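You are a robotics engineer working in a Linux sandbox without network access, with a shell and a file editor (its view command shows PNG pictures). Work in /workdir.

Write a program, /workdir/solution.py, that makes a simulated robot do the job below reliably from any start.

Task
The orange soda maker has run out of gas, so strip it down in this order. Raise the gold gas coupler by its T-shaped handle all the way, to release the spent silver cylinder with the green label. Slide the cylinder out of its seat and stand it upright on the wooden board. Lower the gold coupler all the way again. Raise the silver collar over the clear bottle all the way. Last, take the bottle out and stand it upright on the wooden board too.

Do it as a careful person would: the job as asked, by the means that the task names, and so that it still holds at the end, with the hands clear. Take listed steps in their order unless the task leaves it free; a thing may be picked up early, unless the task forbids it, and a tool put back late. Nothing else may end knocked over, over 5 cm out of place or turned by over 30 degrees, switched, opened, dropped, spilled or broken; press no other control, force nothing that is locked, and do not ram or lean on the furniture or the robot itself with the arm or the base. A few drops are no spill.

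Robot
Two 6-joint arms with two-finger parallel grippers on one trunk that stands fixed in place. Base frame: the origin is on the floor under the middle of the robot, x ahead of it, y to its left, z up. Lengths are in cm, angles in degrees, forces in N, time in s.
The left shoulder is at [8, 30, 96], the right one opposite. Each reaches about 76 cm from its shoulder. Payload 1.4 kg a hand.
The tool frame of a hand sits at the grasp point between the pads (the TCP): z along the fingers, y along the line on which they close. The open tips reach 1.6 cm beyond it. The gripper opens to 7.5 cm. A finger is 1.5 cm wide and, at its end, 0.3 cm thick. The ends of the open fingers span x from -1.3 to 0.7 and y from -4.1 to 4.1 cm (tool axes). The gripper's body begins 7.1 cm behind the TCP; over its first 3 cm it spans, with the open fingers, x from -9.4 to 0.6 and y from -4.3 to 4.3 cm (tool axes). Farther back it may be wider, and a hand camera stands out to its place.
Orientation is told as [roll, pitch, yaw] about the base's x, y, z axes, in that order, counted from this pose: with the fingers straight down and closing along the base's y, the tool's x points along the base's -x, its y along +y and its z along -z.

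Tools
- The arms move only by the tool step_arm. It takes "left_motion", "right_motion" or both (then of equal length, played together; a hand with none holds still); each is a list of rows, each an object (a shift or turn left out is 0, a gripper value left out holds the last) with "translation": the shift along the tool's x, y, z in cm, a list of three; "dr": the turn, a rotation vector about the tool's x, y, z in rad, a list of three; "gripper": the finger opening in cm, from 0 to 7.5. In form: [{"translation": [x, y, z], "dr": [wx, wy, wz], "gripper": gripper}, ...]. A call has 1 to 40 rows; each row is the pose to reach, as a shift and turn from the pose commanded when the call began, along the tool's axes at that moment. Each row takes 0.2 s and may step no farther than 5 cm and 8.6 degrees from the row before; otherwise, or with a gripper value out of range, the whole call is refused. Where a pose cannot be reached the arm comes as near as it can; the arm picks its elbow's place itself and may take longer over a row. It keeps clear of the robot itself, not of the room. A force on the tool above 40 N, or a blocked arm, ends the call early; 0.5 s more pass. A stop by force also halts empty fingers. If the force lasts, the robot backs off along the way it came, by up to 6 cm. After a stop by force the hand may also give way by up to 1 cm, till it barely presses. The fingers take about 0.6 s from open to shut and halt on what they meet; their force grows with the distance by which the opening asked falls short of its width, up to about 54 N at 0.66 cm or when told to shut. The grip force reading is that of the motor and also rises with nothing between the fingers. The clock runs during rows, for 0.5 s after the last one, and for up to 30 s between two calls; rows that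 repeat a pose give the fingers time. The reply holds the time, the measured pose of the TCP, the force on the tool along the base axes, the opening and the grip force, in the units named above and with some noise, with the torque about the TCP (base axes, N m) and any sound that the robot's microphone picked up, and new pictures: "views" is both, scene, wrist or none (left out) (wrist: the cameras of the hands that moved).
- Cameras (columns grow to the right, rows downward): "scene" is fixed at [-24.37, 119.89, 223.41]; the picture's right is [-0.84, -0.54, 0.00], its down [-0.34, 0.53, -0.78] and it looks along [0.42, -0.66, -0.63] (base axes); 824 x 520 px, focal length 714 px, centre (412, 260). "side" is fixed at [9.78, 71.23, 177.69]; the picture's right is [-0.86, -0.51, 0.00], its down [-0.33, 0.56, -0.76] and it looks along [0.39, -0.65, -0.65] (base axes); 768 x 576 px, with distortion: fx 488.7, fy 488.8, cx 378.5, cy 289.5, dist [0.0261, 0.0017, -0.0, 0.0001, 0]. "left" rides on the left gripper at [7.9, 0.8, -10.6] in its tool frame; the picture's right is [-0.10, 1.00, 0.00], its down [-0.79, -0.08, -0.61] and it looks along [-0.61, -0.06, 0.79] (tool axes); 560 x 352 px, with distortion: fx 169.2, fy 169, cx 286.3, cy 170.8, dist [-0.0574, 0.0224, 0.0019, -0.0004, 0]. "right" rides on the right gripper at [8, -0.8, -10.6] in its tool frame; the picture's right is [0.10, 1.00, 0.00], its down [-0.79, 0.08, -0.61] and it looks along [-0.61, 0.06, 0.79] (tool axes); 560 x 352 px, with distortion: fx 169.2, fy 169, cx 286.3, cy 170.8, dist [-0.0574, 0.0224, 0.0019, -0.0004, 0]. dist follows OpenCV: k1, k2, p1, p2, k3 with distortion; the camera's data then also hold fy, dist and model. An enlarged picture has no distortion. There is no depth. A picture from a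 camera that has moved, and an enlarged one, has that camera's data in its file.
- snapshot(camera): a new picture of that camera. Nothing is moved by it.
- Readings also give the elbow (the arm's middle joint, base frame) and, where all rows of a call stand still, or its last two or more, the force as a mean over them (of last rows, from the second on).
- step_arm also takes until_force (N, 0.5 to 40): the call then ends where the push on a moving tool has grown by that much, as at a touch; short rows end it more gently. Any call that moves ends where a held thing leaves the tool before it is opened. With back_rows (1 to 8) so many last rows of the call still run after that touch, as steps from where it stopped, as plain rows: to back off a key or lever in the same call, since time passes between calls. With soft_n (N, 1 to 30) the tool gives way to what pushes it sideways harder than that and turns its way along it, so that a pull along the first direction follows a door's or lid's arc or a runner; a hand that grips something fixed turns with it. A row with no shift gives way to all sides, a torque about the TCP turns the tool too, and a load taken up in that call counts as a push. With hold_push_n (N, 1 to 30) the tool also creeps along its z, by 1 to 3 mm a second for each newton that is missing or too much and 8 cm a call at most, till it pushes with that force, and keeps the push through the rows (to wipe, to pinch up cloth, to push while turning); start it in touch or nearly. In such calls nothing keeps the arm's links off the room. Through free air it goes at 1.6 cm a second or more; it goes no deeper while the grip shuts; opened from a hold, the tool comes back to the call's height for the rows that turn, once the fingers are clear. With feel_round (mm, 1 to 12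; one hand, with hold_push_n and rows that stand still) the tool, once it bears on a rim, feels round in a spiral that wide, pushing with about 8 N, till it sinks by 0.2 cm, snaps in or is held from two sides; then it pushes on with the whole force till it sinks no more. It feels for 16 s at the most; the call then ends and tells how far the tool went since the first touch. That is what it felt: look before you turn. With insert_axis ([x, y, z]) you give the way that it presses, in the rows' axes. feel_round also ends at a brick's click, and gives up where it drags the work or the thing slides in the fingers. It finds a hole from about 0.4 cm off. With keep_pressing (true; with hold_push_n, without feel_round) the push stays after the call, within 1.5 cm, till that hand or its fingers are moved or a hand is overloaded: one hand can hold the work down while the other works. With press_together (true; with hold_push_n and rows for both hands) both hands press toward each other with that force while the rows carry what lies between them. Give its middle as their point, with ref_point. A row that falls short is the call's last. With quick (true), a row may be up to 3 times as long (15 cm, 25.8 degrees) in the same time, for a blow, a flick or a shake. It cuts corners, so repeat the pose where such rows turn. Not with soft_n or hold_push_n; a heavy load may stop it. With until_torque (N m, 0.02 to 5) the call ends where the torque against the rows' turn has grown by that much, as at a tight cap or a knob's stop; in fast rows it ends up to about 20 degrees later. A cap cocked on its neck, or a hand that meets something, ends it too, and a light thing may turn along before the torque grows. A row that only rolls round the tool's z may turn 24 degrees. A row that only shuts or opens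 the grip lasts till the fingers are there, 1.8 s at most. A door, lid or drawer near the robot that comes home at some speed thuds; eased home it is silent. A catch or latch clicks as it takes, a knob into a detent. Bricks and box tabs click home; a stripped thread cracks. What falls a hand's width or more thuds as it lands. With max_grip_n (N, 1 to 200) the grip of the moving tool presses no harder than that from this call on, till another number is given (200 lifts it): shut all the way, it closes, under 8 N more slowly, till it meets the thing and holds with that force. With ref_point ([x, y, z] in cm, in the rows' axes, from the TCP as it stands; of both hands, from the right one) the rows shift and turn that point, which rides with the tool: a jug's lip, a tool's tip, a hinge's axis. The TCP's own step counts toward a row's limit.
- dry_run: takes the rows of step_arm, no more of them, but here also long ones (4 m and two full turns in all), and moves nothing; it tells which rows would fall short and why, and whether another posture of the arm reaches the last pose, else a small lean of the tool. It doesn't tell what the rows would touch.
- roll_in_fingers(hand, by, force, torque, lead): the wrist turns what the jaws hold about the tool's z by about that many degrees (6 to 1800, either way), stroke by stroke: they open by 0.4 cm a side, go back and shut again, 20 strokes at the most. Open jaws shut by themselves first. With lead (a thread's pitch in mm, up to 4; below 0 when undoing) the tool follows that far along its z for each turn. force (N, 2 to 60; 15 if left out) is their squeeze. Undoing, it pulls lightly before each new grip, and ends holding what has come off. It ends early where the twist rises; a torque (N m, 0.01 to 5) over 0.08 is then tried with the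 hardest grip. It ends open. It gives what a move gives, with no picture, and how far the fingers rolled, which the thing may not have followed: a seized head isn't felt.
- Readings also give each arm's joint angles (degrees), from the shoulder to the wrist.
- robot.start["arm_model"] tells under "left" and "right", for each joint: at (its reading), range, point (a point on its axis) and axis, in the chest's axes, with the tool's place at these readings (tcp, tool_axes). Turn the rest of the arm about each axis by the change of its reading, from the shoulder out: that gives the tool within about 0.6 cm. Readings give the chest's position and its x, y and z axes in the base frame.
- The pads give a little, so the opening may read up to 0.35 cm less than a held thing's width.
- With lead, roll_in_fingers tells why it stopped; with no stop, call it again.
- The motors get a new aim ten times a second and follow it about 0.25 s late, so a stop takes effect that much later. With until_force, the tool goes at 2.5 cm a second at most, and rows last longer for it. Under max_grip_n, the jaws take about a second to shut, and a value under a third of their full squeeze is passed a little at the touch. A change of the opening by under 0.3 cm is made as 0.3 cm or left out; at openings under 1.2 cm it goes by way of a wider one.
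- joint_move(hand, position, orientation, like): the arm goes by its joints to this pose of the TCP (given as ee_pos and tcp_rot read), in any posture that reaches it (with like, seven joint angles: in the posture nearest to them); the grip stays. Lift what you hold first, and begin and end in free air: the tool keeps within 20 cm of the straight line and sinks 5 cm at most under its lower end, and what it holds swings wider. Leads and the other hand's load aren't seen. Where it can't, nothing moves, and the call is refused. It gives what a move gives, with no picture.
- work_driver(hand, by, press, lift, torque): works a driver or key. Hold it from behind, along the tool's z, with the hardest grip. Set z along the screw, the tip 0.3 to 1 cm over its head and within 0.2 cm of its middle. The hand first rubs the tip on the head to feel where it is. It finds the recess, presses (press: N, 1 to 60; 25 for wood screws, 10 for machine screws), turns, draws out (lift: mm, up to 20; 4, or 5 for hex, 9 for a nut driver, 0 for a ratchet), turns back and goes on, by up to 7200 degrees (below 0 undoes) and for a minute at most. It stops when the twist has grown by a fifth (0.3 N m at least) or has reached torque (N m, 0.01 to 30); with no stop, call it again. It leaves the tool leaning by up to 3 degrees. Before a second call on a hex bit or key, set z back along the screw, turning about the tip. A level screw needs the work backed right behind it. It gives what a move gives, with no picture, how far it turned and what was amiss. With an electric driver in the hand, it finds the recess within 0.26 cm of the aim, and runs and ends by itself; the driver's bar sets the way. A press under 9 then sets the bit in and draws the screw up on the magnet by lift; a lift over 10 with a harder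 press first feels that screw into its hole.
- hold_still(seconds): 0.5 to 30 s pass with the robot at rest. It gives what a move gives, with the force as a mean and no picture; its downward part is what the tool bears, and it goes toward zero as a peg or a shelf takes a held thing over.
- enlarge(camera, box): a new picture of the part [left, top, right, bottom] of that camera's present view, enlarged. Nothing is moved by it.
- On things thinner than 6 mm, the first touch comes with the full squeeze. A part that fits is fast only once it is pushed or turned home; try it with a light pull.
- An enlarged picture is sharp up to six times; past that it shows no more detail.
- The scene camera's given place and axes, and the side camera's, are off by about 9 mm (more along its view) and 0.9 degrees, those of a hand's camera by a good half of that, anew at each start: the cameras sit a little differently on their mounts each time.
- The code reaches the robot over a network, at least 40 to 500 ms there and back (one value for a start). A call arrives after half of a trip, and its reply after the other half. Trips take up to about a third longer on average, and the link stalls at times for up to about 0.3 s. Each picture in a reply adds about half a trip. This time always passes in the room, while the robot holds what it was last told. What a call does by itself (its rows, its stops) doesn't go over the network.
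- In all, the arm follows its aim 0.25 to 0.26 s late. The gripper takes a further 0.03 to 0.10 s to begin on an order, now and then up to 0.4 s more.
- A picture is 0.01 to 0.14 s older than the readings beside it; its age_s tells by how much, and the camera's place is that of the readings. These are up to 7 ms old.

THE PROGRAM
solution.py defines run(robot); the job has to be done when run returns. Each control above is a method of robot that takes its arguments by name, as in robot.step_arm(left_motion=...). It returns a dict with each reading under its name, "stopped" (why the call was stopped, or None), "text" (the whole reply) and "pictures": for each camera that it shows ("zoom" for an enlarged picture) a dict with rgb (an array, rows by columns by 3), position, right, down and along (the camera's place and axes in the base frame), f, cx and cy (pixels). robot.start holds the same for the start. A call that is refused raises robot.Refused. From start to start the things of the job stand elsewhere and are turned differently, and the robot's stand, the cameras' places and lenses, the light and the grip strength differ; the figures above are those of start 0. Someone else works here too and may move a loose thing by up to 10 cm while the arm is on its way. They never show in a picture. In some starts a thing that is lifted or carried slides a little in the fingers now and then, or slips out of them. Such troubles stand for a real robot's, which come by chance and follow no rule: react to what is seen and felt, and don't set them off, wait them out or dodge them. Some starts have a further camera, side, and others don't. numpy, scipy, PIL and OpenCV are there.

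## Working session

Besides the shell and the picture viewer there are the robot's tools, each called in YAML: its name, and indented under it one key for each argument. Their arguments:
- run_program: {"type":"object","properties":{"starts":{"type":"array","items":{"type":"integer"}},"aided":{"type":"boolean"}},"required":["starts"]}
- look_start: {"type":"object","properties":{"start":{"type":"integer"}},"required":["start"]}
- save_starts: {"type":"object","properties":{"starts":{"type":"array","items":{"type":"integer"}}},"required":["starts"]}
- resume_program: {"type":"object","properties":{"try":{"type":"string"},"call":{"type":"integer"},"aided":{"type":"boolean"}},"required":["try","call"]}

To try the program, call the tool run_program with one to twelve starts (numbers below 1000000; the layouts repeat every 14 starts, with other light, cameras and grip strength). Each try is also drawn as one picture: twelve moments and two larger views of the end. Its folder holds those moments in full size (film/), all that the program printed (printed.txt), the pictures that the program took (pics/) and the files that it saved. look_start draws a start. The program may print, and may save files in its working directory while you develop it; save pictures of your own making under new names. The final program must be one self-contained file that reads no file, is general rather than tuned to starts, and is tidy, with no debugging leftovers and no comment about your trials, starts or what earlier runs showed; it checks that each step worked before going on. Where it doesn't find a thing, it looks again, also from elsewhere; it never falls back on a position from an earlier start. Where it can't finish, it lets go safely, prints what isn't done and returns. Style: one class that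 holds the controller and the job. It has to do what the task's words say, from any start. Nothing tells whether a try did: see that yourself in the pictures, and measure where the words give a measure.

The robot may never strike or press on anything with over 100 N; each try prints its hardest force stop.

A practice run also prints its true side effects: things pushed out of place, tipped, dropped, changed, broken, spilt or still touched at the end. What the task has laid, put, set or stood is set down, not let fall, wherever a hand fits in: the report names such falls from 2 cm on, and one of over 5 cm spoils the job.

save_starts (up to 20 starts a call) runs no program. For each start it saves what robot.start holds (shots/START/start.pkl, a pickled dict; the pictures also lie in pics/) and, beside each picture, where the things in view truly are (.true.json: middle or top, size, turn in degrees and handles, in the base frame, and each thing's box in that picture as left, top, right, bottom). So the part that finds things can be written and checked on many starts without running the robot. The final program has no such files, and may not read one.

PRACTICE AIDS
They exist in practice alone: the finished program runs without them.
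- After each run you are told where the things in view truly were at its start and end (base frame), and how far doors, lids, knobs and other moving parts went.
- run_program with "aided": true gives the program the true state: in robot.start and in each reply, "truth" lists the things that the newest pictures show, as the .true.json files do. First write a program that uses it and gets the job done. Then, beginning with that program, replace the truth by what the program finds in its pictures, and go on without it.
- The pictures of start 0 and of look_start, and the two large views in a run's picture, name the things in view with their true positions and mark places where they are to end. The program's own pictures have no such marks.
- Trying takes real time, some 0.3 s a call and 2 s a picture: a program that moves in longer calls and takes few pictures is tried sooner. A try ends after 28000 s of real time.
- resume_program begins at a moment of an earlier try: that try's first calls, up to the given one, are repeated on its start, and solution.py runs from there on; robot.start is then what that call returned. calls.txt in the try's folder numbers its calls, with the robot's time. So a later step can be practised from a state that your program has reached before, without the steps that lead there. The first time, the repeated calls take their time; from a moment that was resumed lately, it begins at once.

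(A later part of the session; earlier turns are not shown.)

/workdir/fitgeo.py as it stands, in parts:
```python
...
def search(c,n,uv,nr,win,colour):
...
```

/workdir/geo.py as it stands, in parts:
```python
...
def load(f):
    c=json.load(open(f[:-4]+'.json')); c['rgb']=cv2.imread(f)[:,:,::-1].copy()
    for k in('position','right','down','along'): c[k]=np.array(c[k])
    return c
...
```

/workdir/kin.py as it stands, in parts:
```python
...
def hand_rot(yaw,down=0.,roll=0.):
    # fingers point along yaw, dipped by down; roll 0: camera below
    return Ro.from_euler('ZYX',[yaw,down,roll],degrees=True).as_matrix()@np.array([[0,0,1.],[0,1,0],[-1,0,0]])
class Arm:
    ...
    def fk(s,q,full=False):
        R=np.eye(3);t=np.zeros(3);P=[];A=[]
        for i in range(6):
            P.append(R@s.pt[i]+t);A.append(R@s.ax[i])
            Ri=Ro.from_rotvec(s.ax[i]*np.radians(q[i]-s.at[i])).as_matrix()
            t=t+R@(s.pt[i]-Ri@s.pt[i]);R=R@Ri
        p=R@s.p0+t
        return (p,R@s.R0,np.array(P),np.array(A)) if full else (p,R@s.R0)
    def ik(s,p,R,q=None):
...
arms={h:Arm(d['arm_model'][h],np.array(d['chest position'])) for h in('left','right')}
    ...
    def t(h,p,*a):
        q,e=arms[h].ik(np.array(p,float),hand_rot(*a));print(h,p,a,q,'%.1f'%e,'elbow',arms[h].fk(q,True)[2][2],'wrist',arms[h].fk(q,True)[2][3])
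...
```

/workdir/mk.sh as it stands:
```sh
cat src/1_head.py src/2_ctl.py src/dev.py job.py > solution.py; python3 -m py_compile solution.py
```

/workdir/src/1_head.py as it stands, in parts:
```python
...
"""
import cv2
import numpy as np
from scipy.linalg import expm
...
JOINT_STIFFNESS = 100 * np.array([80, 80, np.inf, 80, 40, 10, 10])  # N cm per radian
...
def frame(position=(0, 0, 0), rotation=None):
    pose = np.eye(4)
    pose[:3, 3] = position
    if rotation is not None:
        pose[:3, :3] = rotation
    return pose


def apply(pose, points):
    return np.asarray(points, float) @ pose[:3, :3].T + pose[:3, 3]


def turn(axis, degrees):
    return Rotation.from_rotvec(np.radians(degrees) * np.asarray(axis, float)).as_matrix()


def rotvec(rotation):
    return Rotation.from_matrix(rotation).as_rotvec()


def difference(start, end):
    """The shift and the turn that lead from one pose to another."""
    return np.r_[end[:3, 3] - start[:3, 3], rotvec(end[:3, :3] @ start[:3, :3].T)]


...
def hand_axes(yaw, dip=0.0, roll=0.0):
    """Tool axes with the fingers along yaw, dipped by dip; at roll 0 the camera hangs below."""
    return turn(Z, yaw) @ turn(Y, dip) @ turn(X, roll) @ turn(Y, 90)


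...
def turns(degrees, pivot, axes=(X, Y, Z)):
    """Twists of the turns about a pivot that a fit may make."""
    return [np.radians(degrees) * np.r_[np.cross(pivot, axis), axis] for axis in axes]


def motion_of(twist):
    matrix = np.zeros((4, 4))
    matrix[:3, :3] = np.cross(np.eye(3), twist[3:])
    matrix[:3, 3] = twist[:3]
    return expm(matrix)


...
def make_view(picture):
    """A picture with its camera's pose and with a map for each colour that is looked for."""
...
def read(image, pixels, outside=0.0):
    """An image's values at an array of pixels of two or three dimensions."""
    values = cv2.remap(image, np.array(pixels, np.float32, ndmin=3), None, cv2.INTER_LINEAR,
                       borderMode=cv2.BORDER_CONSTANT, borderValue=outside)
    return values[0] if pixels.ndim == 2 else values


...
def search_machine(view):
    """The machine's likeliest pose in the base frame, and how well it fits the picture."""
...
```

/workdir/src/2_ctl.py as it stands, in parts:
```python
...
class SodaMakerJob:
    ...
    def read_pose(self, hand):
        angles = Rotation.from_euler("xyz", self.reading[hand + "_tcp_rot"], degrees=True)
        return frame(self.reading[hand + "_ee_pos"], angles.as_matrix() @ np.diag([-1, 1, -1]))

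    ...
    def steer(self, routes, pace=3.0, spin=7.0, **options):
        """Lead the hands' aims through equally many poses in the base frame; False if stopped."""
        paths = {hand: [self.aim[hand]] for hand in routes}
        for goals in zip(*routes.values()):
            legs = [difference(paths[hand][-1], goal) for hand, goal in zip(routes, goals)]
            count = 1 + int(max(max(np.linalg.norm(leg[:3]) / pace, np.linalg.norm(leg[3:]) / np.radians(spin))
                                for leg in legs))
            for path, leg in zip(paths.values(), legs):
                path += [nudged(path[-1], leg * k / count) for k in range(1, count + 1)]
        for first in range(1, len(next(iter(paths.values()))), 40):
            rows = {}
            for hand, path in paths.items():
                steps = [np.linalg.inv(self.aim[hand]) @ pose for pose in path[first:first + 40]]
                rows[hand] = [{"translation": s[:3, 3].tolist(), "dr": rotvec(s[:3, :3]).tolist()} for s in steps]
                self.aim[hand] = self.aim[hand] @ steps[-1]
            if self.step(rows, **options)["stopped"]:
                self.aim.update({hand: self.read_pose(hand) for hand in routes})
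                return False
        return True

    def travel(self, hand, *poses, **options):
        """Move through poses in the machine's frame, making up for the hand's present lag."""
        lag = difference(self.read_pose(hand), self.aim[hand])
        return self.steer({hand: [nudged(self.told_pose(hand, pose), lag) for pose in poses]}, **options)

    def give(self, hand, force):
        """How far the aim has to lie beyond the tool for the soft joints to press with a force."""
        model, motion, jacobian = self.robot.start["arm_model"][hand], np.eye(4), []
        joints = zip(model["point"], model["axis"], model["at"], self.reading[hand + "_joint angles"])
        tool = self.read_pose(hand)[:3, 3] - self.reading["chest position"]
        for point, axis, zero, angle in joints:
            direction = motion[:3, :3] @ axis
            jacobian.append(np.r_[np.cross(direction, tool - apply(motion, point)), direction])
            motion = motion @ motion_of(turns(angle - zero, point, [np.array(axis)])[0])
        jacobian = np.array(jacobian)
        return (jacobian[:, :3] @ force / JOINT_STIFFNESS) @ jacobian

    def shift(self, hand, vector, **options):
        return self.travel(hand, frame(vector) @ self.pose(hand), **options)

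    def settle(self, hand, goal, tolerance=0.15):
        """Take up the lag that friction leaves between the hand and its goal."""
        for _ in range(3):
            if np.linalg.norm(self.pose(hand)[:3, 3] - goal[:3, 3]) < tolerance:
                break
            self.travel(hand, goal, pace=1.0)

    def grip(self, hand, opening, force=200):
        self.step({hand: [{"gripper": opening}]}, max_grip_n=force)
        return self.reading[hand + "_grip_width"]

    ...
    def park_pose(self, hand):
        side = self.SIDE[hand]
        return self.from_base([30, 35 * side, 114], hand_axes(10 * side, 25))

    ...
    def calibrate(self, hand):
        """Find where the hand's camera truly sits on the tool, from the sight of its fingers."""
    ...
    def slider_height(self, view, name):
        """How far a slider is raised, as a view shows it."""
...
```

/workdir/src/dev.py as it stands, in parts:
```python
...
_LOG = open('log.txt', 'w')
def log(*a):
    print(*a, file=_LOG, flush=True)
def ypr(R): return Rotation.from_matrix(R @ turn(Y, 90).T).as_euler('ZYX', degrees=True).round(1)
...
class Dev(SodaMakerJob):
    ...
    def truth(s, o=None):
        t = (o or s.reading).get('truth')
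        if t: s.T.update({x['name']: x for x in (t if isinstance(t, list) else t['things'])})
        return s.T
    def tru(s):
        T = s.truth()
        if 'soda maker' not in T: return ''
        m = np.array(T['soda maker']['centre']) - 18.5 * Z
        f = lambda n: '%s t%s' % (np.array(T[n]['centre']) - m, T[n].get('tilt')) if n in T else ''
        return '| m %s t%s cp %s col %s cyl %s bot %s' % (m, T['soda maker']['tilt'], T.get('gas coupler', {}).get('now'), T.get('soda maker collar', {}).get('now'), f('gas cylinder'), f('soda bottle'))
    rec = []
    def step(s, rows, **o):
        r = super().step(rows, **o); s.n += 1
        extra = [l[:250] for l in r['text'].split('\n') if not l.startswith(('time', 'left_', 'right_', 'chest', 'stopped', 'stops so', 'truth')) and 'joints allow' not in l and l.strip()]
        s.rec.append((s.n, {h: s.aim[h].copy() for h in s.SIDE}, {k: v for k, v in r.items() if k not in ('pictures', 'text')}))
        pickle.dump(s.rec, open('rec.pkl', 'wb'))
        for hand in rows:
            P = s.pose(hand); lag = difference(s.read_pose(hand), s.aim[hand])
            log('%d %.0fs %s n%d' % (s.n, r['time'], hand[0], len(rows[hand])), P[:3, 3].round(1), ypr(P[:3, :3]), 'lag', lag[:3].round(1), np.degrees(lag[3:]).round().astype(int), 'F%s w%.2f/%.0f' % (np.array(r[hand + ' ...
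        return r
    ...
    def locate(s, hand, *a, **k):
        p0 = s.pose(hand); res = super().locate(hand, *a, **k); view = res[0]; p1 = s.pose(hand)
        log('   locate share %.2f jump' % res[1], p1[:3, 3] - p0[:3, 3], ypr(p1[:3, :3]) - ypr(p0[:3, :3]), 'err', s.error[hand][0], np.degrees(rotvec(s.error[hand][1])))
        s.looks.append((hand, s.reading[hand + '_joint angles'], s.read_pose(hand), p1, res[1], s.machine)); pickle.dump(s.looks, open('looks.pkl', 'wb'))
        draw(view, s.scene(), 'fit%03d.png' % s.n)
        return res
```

```bash
cd /workdir && cut -c1-420 runs/007_start1/log.txt | sed 's/ col 4.5 cyl .*//' | grep -v '^left_\|^chest\|^right_[^f]' | awk 'length>6' 
```

```text
time: 47.5
right_ft_force: [-3.5, 0.0, -0.3]
right_ft_torque: [0.19, -0.37, -0.01]
right_finger_force: 52.1
right joints allow a turn about the tool's z of: [20.0, 0.0]
1 49s r n5 [-5.2 -8.9 29.3] [ 8.4  2.1 91.8] lag [ 0.5  0.1 -2.9] [-2  4  0] F[-7 -1  0] w1.17/52  ['right hand out of reach, approached as far as the arm can: row 1 (row 1: the arm would meet the other arm; short by 0.6 cm and 1.0 degrees)'] | m [58. -9. 91.] t0 cp 0.0
2 50s r n4 [-5.2 -8.9 29.3] [ 8.4  2.1 91.8] lag [ 0.7  0.1 -4.4] [-3  6  0] F[-4  0  0] w1.17/52  ['right hand out of reach, approached as far as the arm can: row 1 (row 1: the arm would meet the other arm; short by 0.8 cm and 1.0 degrees)'] | m [58. -9. 91.] t0 cp 0.01
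3 51s r n4 [-5.2 -8.9 29.3] [ 8.4  2.1 91.8] lag [ 1.   0.2 -5.9] [-3  8  0] F[-4  0  0] w1.17/52  ['right hand out of reach, approached as far as the arm can: row 1 (row 1: the arm would meet the other arm; short by 0.7 cm and 1.0 degrees)'] | m [58. -9. 91.] t0 cp 0.01
4 52s r n4 [-5.2 -8.9 29.3] [ 8.4  2.1 91.8] lag [ 1.2  0.2 -7.3] [-4 10  0] F[-4  0  0] w1.17/52  ['right hand out of reach, approached as far as the arm can: row 1 (row 1: the arm would meet the other arm; short by 0.7 cm and 1.0 degrees)'] | m [58. -9. 91.] t0 cp 0.01
5 53s r n4 [-5.2 -8.9 29.3] [ 8.4  2.1 91.8] lag [ 1.5  0.2 -8.8] [-5 12  0] F[-4 -1  0] w1.17/52  ['right hand out of reach, approached as far as the arm can: row 1 (row 1: the arm would meet the other arm; short by 0.6 cm and 1.0 degrees)'] | m [58. -9. 91.] t0 cp 0.01
6 54s r n4 [-5.2 -8.9 29.3] [ 8.4  2.1 91.8] lag [  1.7   0.3 -10.3] [-6 14  0] F[-4  0  0] w1.17/52  ['right hand out of reach, approached as far as the arm can: row 1 (row 1: the arm would meet the other arm; short by 0.8 cm and 1.0 degrees)'] | m [58. -9. 91.] t0 cp 0.01
7 55s r n4 [-5.2 -8.9 29.3] [ 8.4  2.1 91.8] lag [  1.9   0.3 -11.7] [-7 16  0] F[-3 -1  0] w1.17/51  ['right hand out of reach, approached as far as the arm can: row 1 (row 1: the arm would meet the other arm; short by 0.7 cm and 1.0 degrees)'] | m [58. -9. 91.] t0 cp 0.01
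8 56s r n4 [-5.2 -8.9 29.3] [ 8.4  2.1 91.9] lag [  2.2   0.4 -13.2] [-8 17  0] F[-3 -1  1] w1.17/52  ['right hand out of reach, approached as far as the arm can: row 1 (row 1: the arm would meet the other arm; short by 0.7 cm and 1.0 degrees)'] | m [58. -9. 91.] t0 cp 0.01
9 58s r n4 [-5.2 -8.9 29.3] [ 8.4  2.1 91.9] lag [  2.4   0.4 -14.7] [-9 19  0] F[-4  0  0] w1.17/52  ['right hand out of reach, approached as far as the arm can: row 1 (row 1: the arm would meet the other arm; short by 0.7 cm and 1.0 degrees)'] | m [58. -9. 91.] t0 cp 0.01
10 59s r n4 [-5.2 -8.9 29.3] [ 8.4  2.1 91.9] lag [  2.7   0.4 -16.2] [-10  21   0] F[-4  0  0] w1.17/52  ['right hand out of reach, approached as far as the arm can: row 1 (row 1: the arm would meet the other arm; short by 0.8 cm and 1.0 degrees)'] | m [58. -9. 91.] t0 cp 0.01
11 60s r n4 [-5.2 -8.9 29.3] [ 8.4  2.1 91.9] lag [  2.9   0.5 -17.6] [-10  23   0] F[-4  0  1] w1.17/52  ['right hand out of reach, approached as far as the arm can: row 1 (row 1: the arm would meet the other arm; short by 0.8 cm and 1.0 degrees)'] | m [58. -9. 91.] t0 cp 0.01
12 61s r n4 [-5.2 -8.9 29.3] [ 8.4  2.1 91.9] lag [  3.2   0.5 -19.1] [-11  25   0] F[-4 -1  0] w1.17/52  ['right hand out of reach, approached as far as the arm can: row 1 (row 1: the arm would meet the other arm; short by 0.8 cm and 1.0 degrees)'] | m [58. -9. 91.] t0 cp 0.01
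13 62s r n4 [-5.2 -8.9 29.3] [ 8.4  2.1 91.9] lag [  3.4   0.6 -20.6] [-12  27   0] F[-5  0  0] w1.17/52  ['right hand out of reach, approached as far as the arm can: row 1 (row 1: the arm would meet the other arm; short by 0.8 cm and 1.0 degrees)'] | m [58. -9. 91.] t0 cp 0.01
14 63s r n4 [-5.2 -8.9 29.3] [ 8.4  2.1 91.9] lag [  3.7   0.6 -22. ] [-13  29   0] F[-4 -1  0] w1.17/52  ['right hand out of reach, approached as far as the arm can: row 1 (row 1: the arm would meet the other arm; short by 0.7 cm and 1.0 degrees)'] | m [58. -9. 91.] t0 cp 0.01
15 65s r n4 [-4.9 -8.7 29.4] [ 8.6  2.4 92. ] lag [  3.6   0.5 -23.5] [-14  31   0] F[-10  -2   0] w1.14/53   | m [58.2 -9.  91.1] t0 cp 0.01
16 67s r n4 [-3.8 -8.4 29.3] [ 8.9  2.4 91.8] lag [  2.7   0.2 -25.1] [-15  33   0] F[-8 -3  0] w1.14/52   | m [59.3 -8.6 91.1] t1 cp 0.01
17 68s r n4 [-2.6 -7.9 29.2] [ 9.1  2.3 91.7] lag [  1.8  -0.3 -26.9] [-16  35  -1] F[-8 -4  0] w1.14/52   | m [60.5 -8.1 91. ] t0 cp 0.01
18 70s r n5 [-1.5 -7.7 29.4] [ 8.8  2.8 91.7] lag [  1.1  -0.4 -29.3] [-17  37   0] F[-12  -5   2] w1.17/52   | m [61.3 -7.9 91.2] t1 cp 0.01
19 74s r n10 [-11.8 -13.5  31.3] [ 4.6 -1.2 92.6] lag [ 6.5  4.7 -1.9] [-1  3  4] F[2 1 0] w1.17/52 stopped in row 10 (right hand): the arm was blocked; the commanded pose is now the measured one ['the left forearm leant on something, up to 4 N'] | m [ 53.8 -15.1  91.4] t3 cp 1.93
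20 75s r n12 [-10.1 -13.5  31.1] [ 3.2 -2.4 93.3] lag [ 4.8  4.6 -5.8] [-2  4  5] F[-3 -7  4] w1.26/52  ['right hand out of reach, approached as far as the arm can: row 4 (row 4: the arm would meet the other arm; short by 1.1 cm and 1.0 degrees)'] | m [ 54.8 -15.4  91. ] t0 cp 1.93
21 76s r n4 [-10.1 -13.5  31.1] [ 3.1 -2.4 93.3] lag [ 4.8  4.6 -7.3] [-2  4  5] F[-2 -6  5] w1.26/52  ['right hand out of reach, approached as far as the arm can: row 1 (row 1: the arm would meet the other arm; short by 0.8 cm and 0.0 degrees)'] | m [ 54.8 -15.4  91. ] t0 cp 1.93
22 78s r n4 [-10.1 -13.5  31.1] [ 3.1 -2.4 93.3] lag [ 4.8  4.6 -8.8] [-2  4  5] F[-2 -6  4] w1.26/52  ['right hand out of reach, approached as far as the arm can: row 1 (row 1: the arm would meet the other arm; short by 0.8 cm and 0.0 degrees)'] | m [ 54.8 -15.4  91. ] t0 cp 1.93
23 79s r n4 [-10.1 -13.5  31.1] [ 3.1 -2.4 93.3] lag [  4.8   4.6 -10.3] [-2  4  5] F[-3 -6  4] w1.26/52  ['right hand out of reach, approached as far as the arm can: row 1 (row 1: the arm would meet the other arm; short by 0.7 cm and 0.0 degrees)'] | m [ 54.8 -15.4  91. ] t0 cp 1.92
24 80s r n4 [-10.1 -13.5  31.1] [ 3.1 -2.4 93.3] lag [  4.8   4.6 -11.8] [-2  4  5] F[-3 -6  4] w1.26/52  ['right hand out of reach, approached as far as the arm can: row 1 (row 1: the arm would meet the other arm; short by 0.8 cm and 0.0 degrees)'] | m [ 54.8 -15.4  91. ] t0 cp 1.92
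25 81s r n4 [-10.1 -13.5  31.1] [ 3.1 -2.4 93.3] lag [  4.8   4.6 -13.3] [-2  4  5] F[-2 -6  4] w1.26/52  ['right hand out of reach, approached as far as the arm can: row 1 (row 1: the arm would meet the other arm; short by 0.8 cm and 0.0 degrees)'] | m [ 54.8 -15.4  91. ] t0 cp 1.92
26 82s r n4 [-10.1 -13.5  31.1] [ 3.1 -2.4 93.3] lag [  4.8   4.6 -14.8] [-2  4  5] F[-2 -7  3] w1.26/52  ['right hand out of reach, approached as far as the arm can: row 1 (row 1: the arm would meet the other arm; short by 0.7 cm and 0.0 degrees)'] | m [ 54.8 -15.4  91. ] t0 cp 1.92
27 83s r n4 [-10.1 -13.5  31.1] [ 3.1 -2.4 93.3] lag [  4.8   4.6 -16.3] [-2  4  5] F[-3 -6  4] w1.26/52  ['right hand out of reach, approached as far as the arm can: row 1 (row 1: the arm would meet the other arm; short by 0.7 cm and 0.0 degrees)'] | m [ 54.8 -15.3  91. ] t0 cp 1.91
28 84s r n4 [-10.1 -13.5  31.1] [ 3.1 -2.4 93.3] lag [  4.8   4.6 -17.8] [-2  4  5] F[-3 -6  3] w1.26/52  ['right hand out of reach, approached as far as the arm can: row 1 (row 1: the arm would meet the other arm; short by 0.8 cm and 0.0 degrees)'] | m [ 54.8 -15.3  91. ] t0 cp 1.91
29 85s r n4 [-10.1 -13.5  31.1] [ 3.1 -2.4 93.3] lag [  4.8   4.6 -19.3] [-2  4  5] F[-2 -5  5] w1.26/52  ['right hand out of reach, approached as far as the arm can: row 1 (row 1: the arm would meet the other arm; short by 0.8 cm and 0.0 degrees)'] | m [ 54.8 -15.3  91. ] t0 cp 1.91
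30 87s r n4 [-10.1 -13.5  31.1] [ 3.1 -2.4 93.3] lag [  4.8   4.6 -20.8] [-2  4  5] F[-3 -6  3] w1.26/52  ['right hand out of reach, approached as far as the arm can: row 1 (row 1: the arm would meet the other arm; short by 0.8 cm and 0.0 degrees)'] | m [ 54.8 -15.3  91. ] t0 cp 1.91
31 89s r n7 [ -6.5 -14.4  37. ] [ 0.7 19.8 93.5] lag [ 1.2  5.6 -7.6] [  0 -18   8] F[ -5   0 -33] w1.47/52   | m [ 55.6 -15.8  92.1] t12 cp 5.2
32 93s r n15 [ -7.2 -14.2  36.4] [ 1.9 10.4 94.5] lag [ 1.9  5.3 -7.1] [-2 -9  7] F[ 0 -3  0] w1.17/51   | m [ 55.2 -15.6  91.9] t10 cp 5.2
33 97s r n15 [ -6.1 -12.1  34.4] [ 6.9 -0.5 92.9] lag [ 0.9  3.3 -5.1] [-2  2  2] F[-7 -3  4] w1.17/52   | m [ 58.2 -13.3  91. ] t0 cp 5.2
34 101s r n15 [ -4.8 -11.9  34.2] [  7.3 -10.3  93.4] lag [-0.5  3.  -4.9] [-3 12  1] F[-9 -1 11] w1.77/52   | m [ 59.2 -13.   91. ] t0 cp 5.18
time: 100.7
right_ft_force: [-8.8, -1.2, 10.8]
right_ft_torque: [-0.78, 2.13, 0.05]
right_finger_force: 51.9
right joints allow a turn about the tool's z of: [20.0, -160.0]
stops so far: 1
```

```bash
cd /workdir && cat > t3.py <<'E'
from kin import *
import json,glob
np.set_printoptions(precision=1,suppress=True,linewidth=170)
r=pickle.load(open('runs/007_start1/rec.pkl','rb')); print([k for k in r[0][2] if not k.startswith(('left_','right_'))])
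K=np.array([80,80,80,40,10,10.])
def C(h,p,R):
    q,e=arms[h].ik(np.array(p,float),R); pc,Rc,P,A=arms[h].fk(q,True)
    J=np.vstack([np.cross(A,pc-P).T/100,A.T]); c=J@np.diag(1/K)@J.T; return q,e,np.r_[c[:3,2]*1000,np.degrees(c[3:,2]*10)]
L=[]
for i in range(14):
    T={}
    for f in glob.glob(f'shots/{i}/pics/*.true.json'): T.update({t['name']:t for t in json.load(open(f))['things']})
    m=np.array(T['soda maker']['centre'])-[0,0,18.5]; b=np.array(T['wooden board']['centre']); y=np.radians(T['wooden board']['yaw'])
    R=np.array([[np.cos(y),-np.sin(y)],[np.sin(y),np.cos(y)]])
    g=np.array([[u,v] for u in np.linspace(-13.5,13.5,28) for v in np.linspace(-8,8,17)])@R.T+b[:2]
    dd=np.linalg.norm(g-[6,-30],axis=1); L.append((m,b,T['wooden board']['yaw']))
    print(i,m[:2],'board rel',(b-m)[:2],round(T['wooden board']['yaw']%180),'nearest',g[dd.argmin()]-m[:2],'radius %.1f'%dd.min())
pickle.dump(L,open('layouts.pkl','wb'))
for h,p,opts in(('right',[-4,-8.5,35],[(8,0,90),(40,0,-90),(60,0,-90),(75,0,-90),(60,-20,-90)]),('left',[0,12.3,29.8],[(-10,0,-90),(-60,0,90),(-90,0,90),(-75,0,90)])):
  for o in opts:
    for m in([53,-9,91],[63,-14,91],[68,-4,91]):
        q,e,c=C(h,np.add(m,p),hand_rot(*o)); R=Ro.from_rotvec(np.radians(c[3:]*2)).as_matrix()@hand_rot(*o); e2=arms[h].ik(np.add(m,p)+2*c[:3],R,q)[1]
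        print(h,o,m[:2],q.round(),'e %.1f %.1f'%(e,e2),c)
E
python3 t3.py
```

```text
['stopped', 'time', 'right hand out of reach, approached as far as the arm can', "right joints allow a turn about the tool's z of", 'chest position', 'chest axes', 'truth']
0 [63. -4.] board rel [-1.5 33.6] 94 nearest [-8.5 19.6] radius 66.5
1 [58. -9.] board rel [-1.4 35.9] 179 nearest [-15.   28.1] radius 61.5
2 [63. -9.] board rel [ 0.  32.4] 2 nearest [-13.2  23.9] radius 62.7
3 [63. -9.] board rel [-0.9 33.8] 0 nearest [-14.4  25.8] radius 63.3
4 [68. -4.] board rel [-0.3 33.8] 179 nearest [-13.9  26. ] radius 70.8
5 [63. -4.] board rel [ 0.3 34.1] 87 nearest [-8.4 21. ] radius 67.6
6 [63. -9.] board rel [-1.4 33.7] 3 nearest [-14.5  25. ] radius 62.7
7 [63. -9.] board rel [-0.8 37.1] 179 nearest [-14.4  29.3] radius 65.9
8 [ 63. -14.] board rel [-2.4 34.7] 90 nearest [-10.4  21.2] radius 59.6
9 [53. -9.] board rel [-0.1 34.5] 89 nearest [-8.3 21.1] radius 57.2
10 [68. -4.] board rel [-3.9 32.2] 92 nearest [-11.4  18.4] radius 67.3
11 [63. -4.] board rel [ 1.9 32.8] 94 nearest [-5.1 18.8] radius 68.5
12 [63. -9.] board rel [-1.6 35.2] 90 nearest [-9.6 21.7] radius 63.8
13 [63. -9.] board rel [ 2.1 33.5] 99 nearest [-3.7 18.9] radius 66.6
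right (8, 0, 90) [53, -9] [ 12. -14. 108.  -4.  94.  90.] e 0.0 0.0 [-1.8 -0.4  7.   4.6 -9.5 -0. ]
right (8, 0, 90) [63, -14] [ 1.  6. 89. -5. 83. 90.] e 0.0 0.0 [ -2.1  -0.    7.8   2.7 -10.1  -0. ]
right (8, 0, 90) [68, -4] [14. 21. 71. -2. 96. 90.] e 0.0 0.0 [ -2.4  -0.6   9.    5.3 -10.5   0. ]
right (40, 0, -90) [53, -9] [ 11. -14. 108.  -4.  61. -90.] e 0.0 0.0 [ -1.8  -0.3   6.9  -0.1 -11.4  -0. ]
right (40, 0, -90) [63, -14] [  0.   7.  88.  -5.  50. -90.] e 0.0 0.0 [ -2.1  -0.    7.6  -1.9 -12.   -0. ]
right (40, 0, -90) [68, -4] [ 13.  21.  70.  -1.  63. -90.] e 0.0 0.0 [ -2.5  -0.6   8.9   0.7 -12.5  -0. ]
right (60, 0, -90) [53, -9] [  1.  -8. 103.  -5.  31. -90.] e 0.0 0.0 [ -1.8  -0.    5.8  -1.2 -11.1  -0. ]
right (60, 0, -90) [63, -14] [ -7.  15.  78.  -3.  23. -90.] e 0.0 0.0 [ -2.1   0.2   6.4  -2.3 -11.3  -0. ]
right (60, 0, -90) [68, -4] [  7.  28.  60.   2.  37. -90.] e 0.0 0.0 [ -2.5  -0.3   8.   -0.1 -12.5  -0. ]
right (75, 0, -90) [53, -9] [ -4.   0.  95.  -6.  11. -90.] e 0.0 0.0 [ -1.7   0.1   4.7  -1.2 -10.3  -0. ]
right (75, 0, -90) [63, -14] [ -9.  25.  65.  -0.   6. -90.] e 0.0 0.0 [ -2.1   0.3   5.4  -2.  -10.5  -0.1]
right (75, 0, -90) [68, -4] [  3.  39.  42.   8.  18. -90.] e 0.0 0.7 [ -2.6  -0.1   6.9  -0.2 -11.7  -0. ]
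right (60, -20, -90) [53, -9] [  2.  -2. 121. -62.  37. -61.] e 0.0 0.0 [ -1.6  -0.9   5.8   1.2 -10.5  -3.7]
right (60, -20, -90) [63, -14] [ -5.  21.  95. -67.  31. -53.] e 0.0 0.0 [ -1.9  -0.8   6.7   1.1 -11.   -4.3]
right (60, -20, -90) [68, -4] [  8.  30.  79. -50.  42. -66.] e 0.0 0.0 [ -2.5  -1.1   8.    1.7 -11.7  -3.3]
left (-10, 0, -90) [53, -9] [ 32.   5. 102. -17. 112.  90.] e 0.0 0.0 [-1.3  0.8  8.2 -8.2 -8.7 -0. ]
left (-10, 0, -90) [63, -14] [ 31.  31.  68.  -9. 111.  90.] e 0.0 0.0 [-1.8  1.1  9.8 -8.4 -9.5 -0. ]
left (-10, 0, -90) [68, -4] [17. 32. 66. -8. 97. 90.] e 0.0 0.0 [ -2.    0.6   9.8  -5.9 -10.6  -0. ]
left (-60, 0, 90) [53, -9] [ 23.   7. 100. -17.  53. -90.] e 0.0 0.0 [ -1.4   0.6   7.8  -2.8 -11.9   0. ]
left (-60, 0, 90) [63, -14] [ 23.  33.  64.  -8.  53. -90.] e 0.0 0.0 [ -1.9   0.8   9.4  -3.3 -12.6   0. ]
left (-60, 0, 90) [68, -4] [ 11.  39.  56.  -4.  41. -90.] e 0.0 0.2 [ -2.2   0.4   9.   -0.8 -12.9   0. ]
left (-90, 0, 90) [53, -9] [ 13.  20.  83. -14.  13. -90.] e 0.0 0.0 [ -1.5   0.4   6.   -2.  -11.    0. ]
left (-90, 0, 90) [63, -14] [ 16.  61.  14.  15.  16. -90.] e 0.0 1.7 [ -2.4   0.7   7.4  -2.6 -11.6   0. ]
left (-90, 0, 90) [68, -4] [  5.  69.   6.   1.   6. -76.] e 2.2 3.5 [ -1.9   0.4   6.8  -1.3 -11.2   2.2]
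left (-75, 0, 90) [53, -9] [ 17.  12.  94. -16.  32. -90.] e 0.0 0.0 [ -1.5   0.4   7.   -2.2 -11.7   0. ]
left (-75, 0, 90) [63, -14] [ 19.  40.  53.  -3.  34. -90.] e 0.0 0.4 [ -2.1   0.7   8.6  -2.8 -12.5   0. ]
left (-75, 0, 90) [68, -4] [  7.  52.  33.   6.  22. -90.] e 0.0 1.9 [ -2.3   0.3   8.   -0.6 -12.3   0. ]
```

```bash
cd /workdir && python3 - <<'E'
s=open('src/2_ctl.py').read()
a=s.index("    def give(self"); b=s.index("    def shift(self")
s=s[:a]+'''    def joint_twists(self, hand, angles):
        """The twist of each joint and the arm's whole motion from its model's posture, in the base frame."""
        model, motion, twists = self.robot.start["arm_model"][hand], np.eye(4), []
        for point, axis, zero, angle in zip(model["point"], model["axis"], model["at"], angles):
            point = apply(motion, np.add(point, self.reading["chest position"]))
            twists.append(turns(1, point, [motion[:3, :3] @ axis])[0])
            motion = motion_of((angle - zero) * twists[-1]) @ motion
        return np.array(twists), motion

    def strain(self, hand, force):
        """The motion from the tool to the aim at which the soft joints press with this force."""
        angles = np.array(self.reading[hand + "_joint angles"])
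        twists, motion = self.joint_twists(hand, angles)
        torques = np.degrees(twists) @ np.r_[force, np.cross(self.read_pose(hand)[:3, 3], force)]
        strained = self.joint_twists(hand, angles + np.degrees(torques / JOINT_STIFFNESS))[1]
        return strained @ np.linalg.inv(motion)

'''+s[b:]
a=s.index("                self.aim[hand] = self.aim[hand] @ steps[-1]"); b=s.index("    def travel(self")
s=s[:a]+'''            reply = self.step(rows, **options)
            short = re.search(r"as far as the arm can: row (\\d+)", reply["text"])
            for hand, path in paths.items():
                done = int(short[1]) - 1 if short else len(rows[hand])
                self.aim[hand] = self.read_pose(hand) if reply["stopped"] else path[first - 1 + done]
            if short or reply["stopped"]:
                return False
        return True

'''+s[b:]
open('src/2_ctl.py','w').write(s)
s=open('src/1_head.py').read()
s=s.replace('import cv2\n','import re\n\nimport cv2\n')
open('src/1_head.py','w').write(s)
s=open('src/dev.py').read()
s=s.replace("lag = difference(s.read_pose(hand), s.aim[hand])","last = rows[hand][-1]; lag = difference(s.read_pose(hand), s.aim[hand] @ frame(last.get('translation', [0, 0, 0]), Rotation.from_rotvec(last.get('dr', [0, 0, 0])).as_matrix()))")
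s=s.replace("""return '| m %s t%s cp %s col %s cyl %s bot %s' % (m, T['soda maker']['tilt'], ""","""return '| m %s t%s cp %s col %s cyl %s bot %s' % (m.round(1), T['soda maker']['tilt'], """)
open('src/dev.py','w').write(s)
E
cat > job.py <<'E'
def ramp_up(s,h,sign,travel,name,top=40):
    R0=s.read_pose(h); F=2; last=0; s.verbose=True
    for i in range(22):
        rise=(s.read_pose(h)[2,3]-R0[2,3])*sign
        if rise-last<.7: F+=2
        last=rise
        log('force',F,'rise %.2f'%rise,end=' ')
        g=s.strain(h,sign*F*Z)@frame(sign*rise*Z)@R0
        ok=s.steer({h:[g]*3},pace=1.)
        if not ok or F>=top or s.T['soda maker']['tilt']>3 or (rise>travel and sign*(s.read_pose(h)[2,3]-R0[2,3])-rise<.3): break
    rise=(s.read_pose(h)[2,3]-R0[2,3])
    s.steer({h:[frame(rise*Z)@R0]},pace=1.5); s.verbose=False
def run(robot):
    s=Dev(robot); s.truth()
    for h in s.SIDE: s.calibrate(h)
    P,q=search_machine(make_view(robot.start['pictures']['scene'])); log(P[:3,3],q)
    s.machine=frame(P[:3,3],turn(Z,np.degrees(rotvec(P[:3,:3])[2])))
    s.steer({h:[frame([30,30*s.SIDE[h],100],hand_axes(0,90)),s.machine@s.park_pose(h)] for h in s.SIDE})
    h='right'
    s.travel(h,frame([-20,-20,19],hand_axes(30,25))); s.locate(h,2,3.5); s.locate(h)
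    A=hand_axes(50,0,-90); tab=np.array([-4.3,-8.5,29.8])
    s.travel(h,frame(tab-10*A[:,2],A)); v,_=s.locate(h,1,3)
    s.grip(h,4.5)
    g=frame(tab-4.5*A[:,2],A); s.travel(h,g); s.settle(h,g); s.locate(h)
    g=frame(tab,A); s.travel(h,g,pace=1.5); s.settle(h,g)
    s.grip(h,0)
    log('DOWN'); ramp_up(s,h,-1,9,'coupler')
    log('UP'); ramp_up(s,h,1,4.9,'coupler')
    s.grip('right',4.5); s.shift('right',-9*A[:,2]); v,_=s.locate('right',without=['coupler']); s.raised['coupler']=s.slider_height(v,'coupler')[0]; log(s.raised,s.tru())
    s.travel(h,s.park_pose(h))
    h='left'
    s.travel(h,frame([-20,20,21],hand_axes(-35,25))); s.locate(h,2,3.5); s.locate(h)
    A=hand_axes(-20,0,-90); tab=np.array([0,12.3,25.3])
    s.travel(h,frame(tab-10*A[:,2],A)); v,_=s.locate(h,1,3)
    s.grip(h,4.)
    g=frame(tab-4.5*A[:,2],A); s.travel(h,g); s.settle(h,g); s.locate(h)
    g=frame(tab,A); s.travel(h,g,pace=1.5); s.settle(h,g)
    s.grip(h,0)
    log('UP'); ramp_up(s,h,1,4.2,'collar')
    s.grip(h,3); s.shift(h,-9*A[:,2]); v,_=s.locate(h,without=['collar']); log(s.slider_height(v,'collar'),s.tru())
E
sh mk.sh
cat > lg.sh <<'E'
# usage: lg.sh dir [grep pattern]
grep -E "${2:-.}" $1/log.txt | sed 's/ cyl .*//; s/  */ /g; s/\[ /[/g; s/ \]/]/g' | cut -c1-${3:-200}
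E
```

```text
(no output)
```

run_program:
  starts: [1,4]
  aided: true

```text
start 1: the program crashed; ended at 26 s after 15 calls; force stops 0; side effects: soda coupler is still touched; picture: runs/008_start1/film.png
truly, at the start (base frame, cm): gas coupler middle [55.7, -17.5, 121.3], slid to -0.0 (shut 0.0, open 5.2); gas cylinder middle [58.0, -17.5, 106.2], turned 180.0 degrees; wooden board middle [56.6, 26.9, 92.1], turned 179.0 degrees; soda maker collar middle [58.0, -1.6, 116.6], slid to 4.5 (shut 0.0, open 4.5); soda bottle middle [58.0, -2.8, 103.8], turned 180.0 degrees; dish cloth middle [53.2, -53.2, 91.1], its own corners [[43.8, -43.4, 91.1], [43.3, -62.1, 91.1], [62.1, -62.7, 91.1], [62.6, -44.1, 91.1]], 100% lying open; cutlery drawer middle [65.7, 23.0, 77.1], slid to 0.0 (shut 0.0, open 41.0); candle drawer middle [65.4, -42.0, 76.9], slid to 0.0 (shut 0.0, open 41.0); ice drawer middle [68.0, -43.0, 95.5], slid to 0.0 (shut 0.0, open 14.0); soda maker middle [58.0, -9.0, 109.5], turned 180.0 degrees; ice button middle [62.5, -37.0, 113.0], slid to -0.0 (shut 0.0, open 0.2); milk jug middle [60.3, 52.1, 96.0], turned -80.0 degrees; wrapping drawer middle [65.7, 23.0, 61.2], slid to 0.0 (shut 0.0, open 41.0)
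truly, at the end (base frame, cm): gas coupler middle [55.7, -17.5, 121.3], slid to 0.0 (shut 0.0, open 5.2); gas cylinder middle [58.0, -17.5, 106.2], turned 180.0 degrees; wooden board middle [56.6, 26.9, 92.1], turned 179.0 degrees; soda maker collar middle [58.0, -1.6, 116.6], slid to 4.5 (shut 0.0, open 4.5); soda bottle middle [58.0, -2.8, 103.8], turned 180.0 degrees; soda maker middle [58.0, -9.0, 109.5], turned 180.0 degrees; fizz button middle [58.0, -4.0, 128.3], slid to -0.0 (shut 0.0, open 0.2); ice button middle [62.5, -37.0, 113.0], slid to -0.0 (shut 0.0, open 0.2); old filter cartridge middle [78.0, -8.0, 116.9], turned -90.0 degrees; water filter middle [78.5, -8.0, 106.0], turned -90.0 degrees; ice maker middle [79.0, -43.0, 104.5], turned -90.0 degrees; ice drawer middle [68.0, -43.0, 95.5], slid to 0.0 (shut 0.0, open 14.0); milk jug middle [60.3, 52.1, 96.0], turned -80.0 degrees
truly, parts that move: gas coupler slides from 0 (shut) to 52 (open) mm: -0 at the start, -0 to -0 on the way, 0 at the end; soda maker collar slides from 0 (shut) to 45 (open) mm: 45 at the start, 45 to 45 on the way, 45 at the end; cutlery drawer slides from 0 (shut) to 410 (open) mm: 0 at the start, 0 to 0 on the way, 0 at the end; candle drawer slides from 0 (shut) to 410 (open) mm: 0 at the start, 0 to 0 on the way, 0 at the end; ice drawer slides from 0 (shut) to 140 (open) mm: 0 at the start, 0 to 0 on the way, 0 at the end; ice button slides from 0 (shut) to 2 (open) mm: -0 at the start, -0 to -0 on the way, -0 at the end; wrapping drawer slides from 0 (shut) to 410 (open) mm: 0 at the start, 0 to 0 on the way, 0 at the end; fizz button slides from 0 (shut) to 2 (open) mm: -0 at the start, -0 to -0 on the way, -0 at the end
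Traceback (most recent call last):
  File "solution.py", line 604, in run
    log('DOWN'); ramp_up(s,h,-1,9,'coupler')
                 ~~~~~~~^^^^^^^^^^^^^^^^^^^^
  File "solution.py", line 584, in ramp_up
    log('force',F,'rise %.2f'%rise,end=' ')
    ~~~^^^^^^^^^^^^^^^^^^^^^^^^^^^^^^^^^^^^
TypeError: log() got an unexpected keyword argument 'end'

start 4: the program crashed; ended at 25 s after 15 calls; force stops 0; side effects: soda coupler is still touched; picture: runs/008_start4/film.png
truly, at the start (base frame, cm): gas coupler middle [65.7, -12.5, 121.3], slid to -0.0 (shut 0.0, open 5.2); gas cylinder middle [68.0, -12.5, 106.2], turned 180.0 degrees; wooden board middle [67.7, 29.8, 92.1], turned 179.0 degrees; soda maker collar middle [68.0, 3.4, 116.6], slid to 4.5 (shut 0.0, open 4.5); soda bottle middle [68.0, 2.2, 103.8], turned 180.0 degrees; dish cloth middle [63.2, -48.2, 91.1], its own corners [[53.8, -38.4, 91.1], [53.3, -57.1, 91.1], [72.1, -57.7, 91.1], [72.6, -39.1, 91.1]], 100% lying open; cutlery drawer middle [75.7, 28.0, 77.1], slid to 0.0 (shut 0.0, open 41.0); candle drawer middle [75.4, -37.0, 76.9], slid to 0.0 (shut 0.0, open 41.0); ice drawer middle [78.0, -38.0, 95.5], slid to 0.0 (shut 0.0, open 14.0); ice button middle [72.5, -32.0, 113.0], slid to -0.0 (shut 0.0, open 0.2); milk jug middle [70.3, 57.1, 96.0], turned -80.0 degrees; soda maker middle [68.0, -4.0, 109.5], turned 180.0 degrees
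truly, at the end (base frame, cm): gas coupler middle [65.7, -12.5, 121.3], slid to -0.0 (shut 0.0, open 5.2); gas cylinder middle [68.0, -12.5, 106.2], turned 180.0 degrees; wooden board middle [67.7, 29.8, 92.1], turned 179.0 degrees; soda maker collar middle [68.0, 3.4, 116.6], slid to 4.5 (shut 0.0, open 4.5); soda bottle middle [68.0, 2.2, 103.8], turned 180.0 degrees; soda maker middle [68.0, -4.0, 109.5], turned 180.0 degrees; fizz button middle [68.0, 1.0, 128.3], slid to -0.0 (shut 0.0, open 0.2); ice button middle [72.5, -32.0, 113.0], slid to -0.0 (shut 0.0, open 0.2); old filter cartridge middle [88.0, -3.0, 116.9], turned -90.0 degrees; water filter middle [88.5, -3.0, 106.0], turned -90.0 degrees; ice maker middle [89.0, -38.0, 104.5], turned -90.0 degrees; ice drawer middle [78.0, -38.0, 95.5], slid to 0.0 (shut 0.0, open 14.0)
truly, parts that move: gas coupler slides from 0 (shut) to 52 (open) mm: -0 at the start, -0 to -0 on the way, -0 at the end; soda maker collar slides from 0 (shut) to 45 (open) mm: 45 at the start, 45 to 45 on the way, 45 at the end; cutlery drawer slides from 0 (shut) to 410 (open) mm: 0 at the start, 0 to 0 on the way, 0 at the end; candle drawer slides from 0 (shut) to 410 (open) mm: 0 at the start, 0 to 0 on the way, 0 at the end; ice drawer slides from 0 (shut) to 140 (open) mm: 0 at the start, 0 to 0 on the way, 0 at the end; ice button slides from 0 (shut) to 2 (open) mm: -0 at the start, -0 to -0 on the way, -0 at the end; fizz button slides from 0 (shut) to 2 (open) mm: -0 at the start, -0 to -0 on the way, -0 at the end
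Traceback (most recent call last):
  File "solution.py", line 604, in run
    log('DOWN'); ramp_up(s,h,-1,9,'coupler')
                 ~~~~~~~^^^^^^^^^^^^^^^^^^^^
  File "solution.py", line 584, in ramp_up
    log('force',F,'rise %.2f'%rise,end=' ')
    ~~~^^^^^^^^^^^^^^^^^^^^^^^^^^^^^^^^^^^^
TypeError: log() got an unexpected keyword argument 'end'
```

```bash
cd /workdir && sed -i 's/^def log(\*a):/def log(*a, **k):/; s/print(\*a, file=_LOG, flush=True)/print(*a, file=_LOG, flush=True, **k)/' src/dev.py && sh mk.sh; python3 -m pyflakes solution.py 2>&1 | head -5
```

```text
python3.13: No module named pyflakes
```

run_program:
  starts: [1]
  aided: true

```text
start 1: the program ran to its end; ended at 106 s after 62 calls; force stops 0; side effects: none; picture: runs/009_start1/film.png
truly, at the start (base frame, cm): gas coupler middle [55.7, -17.5, 121.3], slid to -0.0 (shut 0.0, open 5.2); gas cylinder middle [58.0, -17.5, 106.2], turned 180.0 degrees; wooden board middle [56.6, 26.9, 92.1], turned 179.0 degrees; soda maker collar middle [58.0, -1.6, 116.6], slid to 4.5 (shut 0.0, open 4.5); soda bottle middle [58.0, -2.8, 103.8], turned 180.0 degrees; dish cloth middle [53.2, -53.2, 91.1], its own corners [[43.8, -43.4, 91.1], [43.3, -62.1, 91.1], [62.1, -62.7, 91.1], [62.6, -44.1, 91.1]], 100% lying open; cutlery drawer middle [65.7, 23.0, 77.1], slid to 0.0 (shut 0.0, open 41.0); candle drawer middle [65.4, -42.0, 76.9], slid to 0.0 (shut 0.0, open 41.0); ice drawer middle [68.0, -43.0, 95.5], slid to 0.0 (shut 0.0, open 14.0); soda maker middle [58.0, -9.0, 109.5], turned 180.0 degrees; ice button middle [62.5, -37.0, 113.0], slid to -0.0 (shut 0.0, open 0.2); milk jug middle [60.3, 52.1, 96.0], turned -80.0 degrees; wrapping drawer middle [65.7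, 23.0, 61.2], slid to 0.0 (shut 0.0, open 41.0)
truly, at the end (base frame, cm): gas coupler middle [55.7, -17.5, 122.1], slid to 0.84 (shut 0.0, open 5.2); gas cylinder middle [58.0, -17.5, 106.2], turned -180.0 degrees; wooden board middle [56.6, 26.9, 92.1], turned 179.0 degrees; soda maker collar middle [58.0, -1.6, 116.6], slid to 4.49 (shut 0.0, open 4.5); soda bottle middle [58.0, -2.8, 103.8], turned -180.0 degrees; fizz button middle [58.0, -4.0, 128.3], slid to -0.0 (shut 0.0, open 0.2); soda maker middle [58.0, -9.0, 109.5], turned -180.0 degrees; old filter cartridge middle [78.0, -8.0, 116.9], turned -90.0 degrees; ice button middle [62.5, -37.0, 113.0], slid to -0.0 (shut 0.0, open 0.2); dish cloth middle [53.2, -53.2, 91.1], its own corners [[43.8, -43.4, 91.1], [43.3, -62.1, 91.1], [62.1, -62.7, 91.1], [62.6, -44.1, 91.1]], 100% lying open; water filter middle [78.5, -8.0, 106.0], turned -90.0 degrees; new filter cartridge middle [84.0, 4.5, 96.7], turned -90.0 degrees; water jug middle [85.6, 11.2, 98.5], turned -70.0 degrees; ice drawer middle [68.0, -43.0, 95.5], slid to 0.0 (shut 0.0, open 14.0)
truly, parts that move: gas coupler slides from 0 (shut) to 52 (open) mm: -0 at the start, -0 to 8.4 on the way, 8.4 at the end; soda maker collar slides from 0 (shut) to 45 (open) mm: 45 at the start, 44.9 to 45 on the way, 44.9 at the end; cutlery drawer slides from 0 (shut) to 410 (open) mm: 0 at the start, 0 to 0 on the way, 0 at the end; candle drawer slides from 0 (shut) to 410 (open) mm: 0 at the start, 0 to 0 on the way, 0 at the end; ice drawer slides from 0 (shut) to 140 (open) mm: 0 at the start, 0 to 0 on the way, 0 at the end; ice button slides from 0 (shut) to 2 (open) mm: -0 at the start, -0 to -0 on the way, -0 at the end; wrapping drawer slides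 from 0 (shut) to 410 (open) mm: 0 at the start, 0 to 0 on the way, 0 at the end; fizz button slides from 0 (shut) to 2 (open) mm: -0 at the start, -0 to -0 on the way, -0 at the end
```

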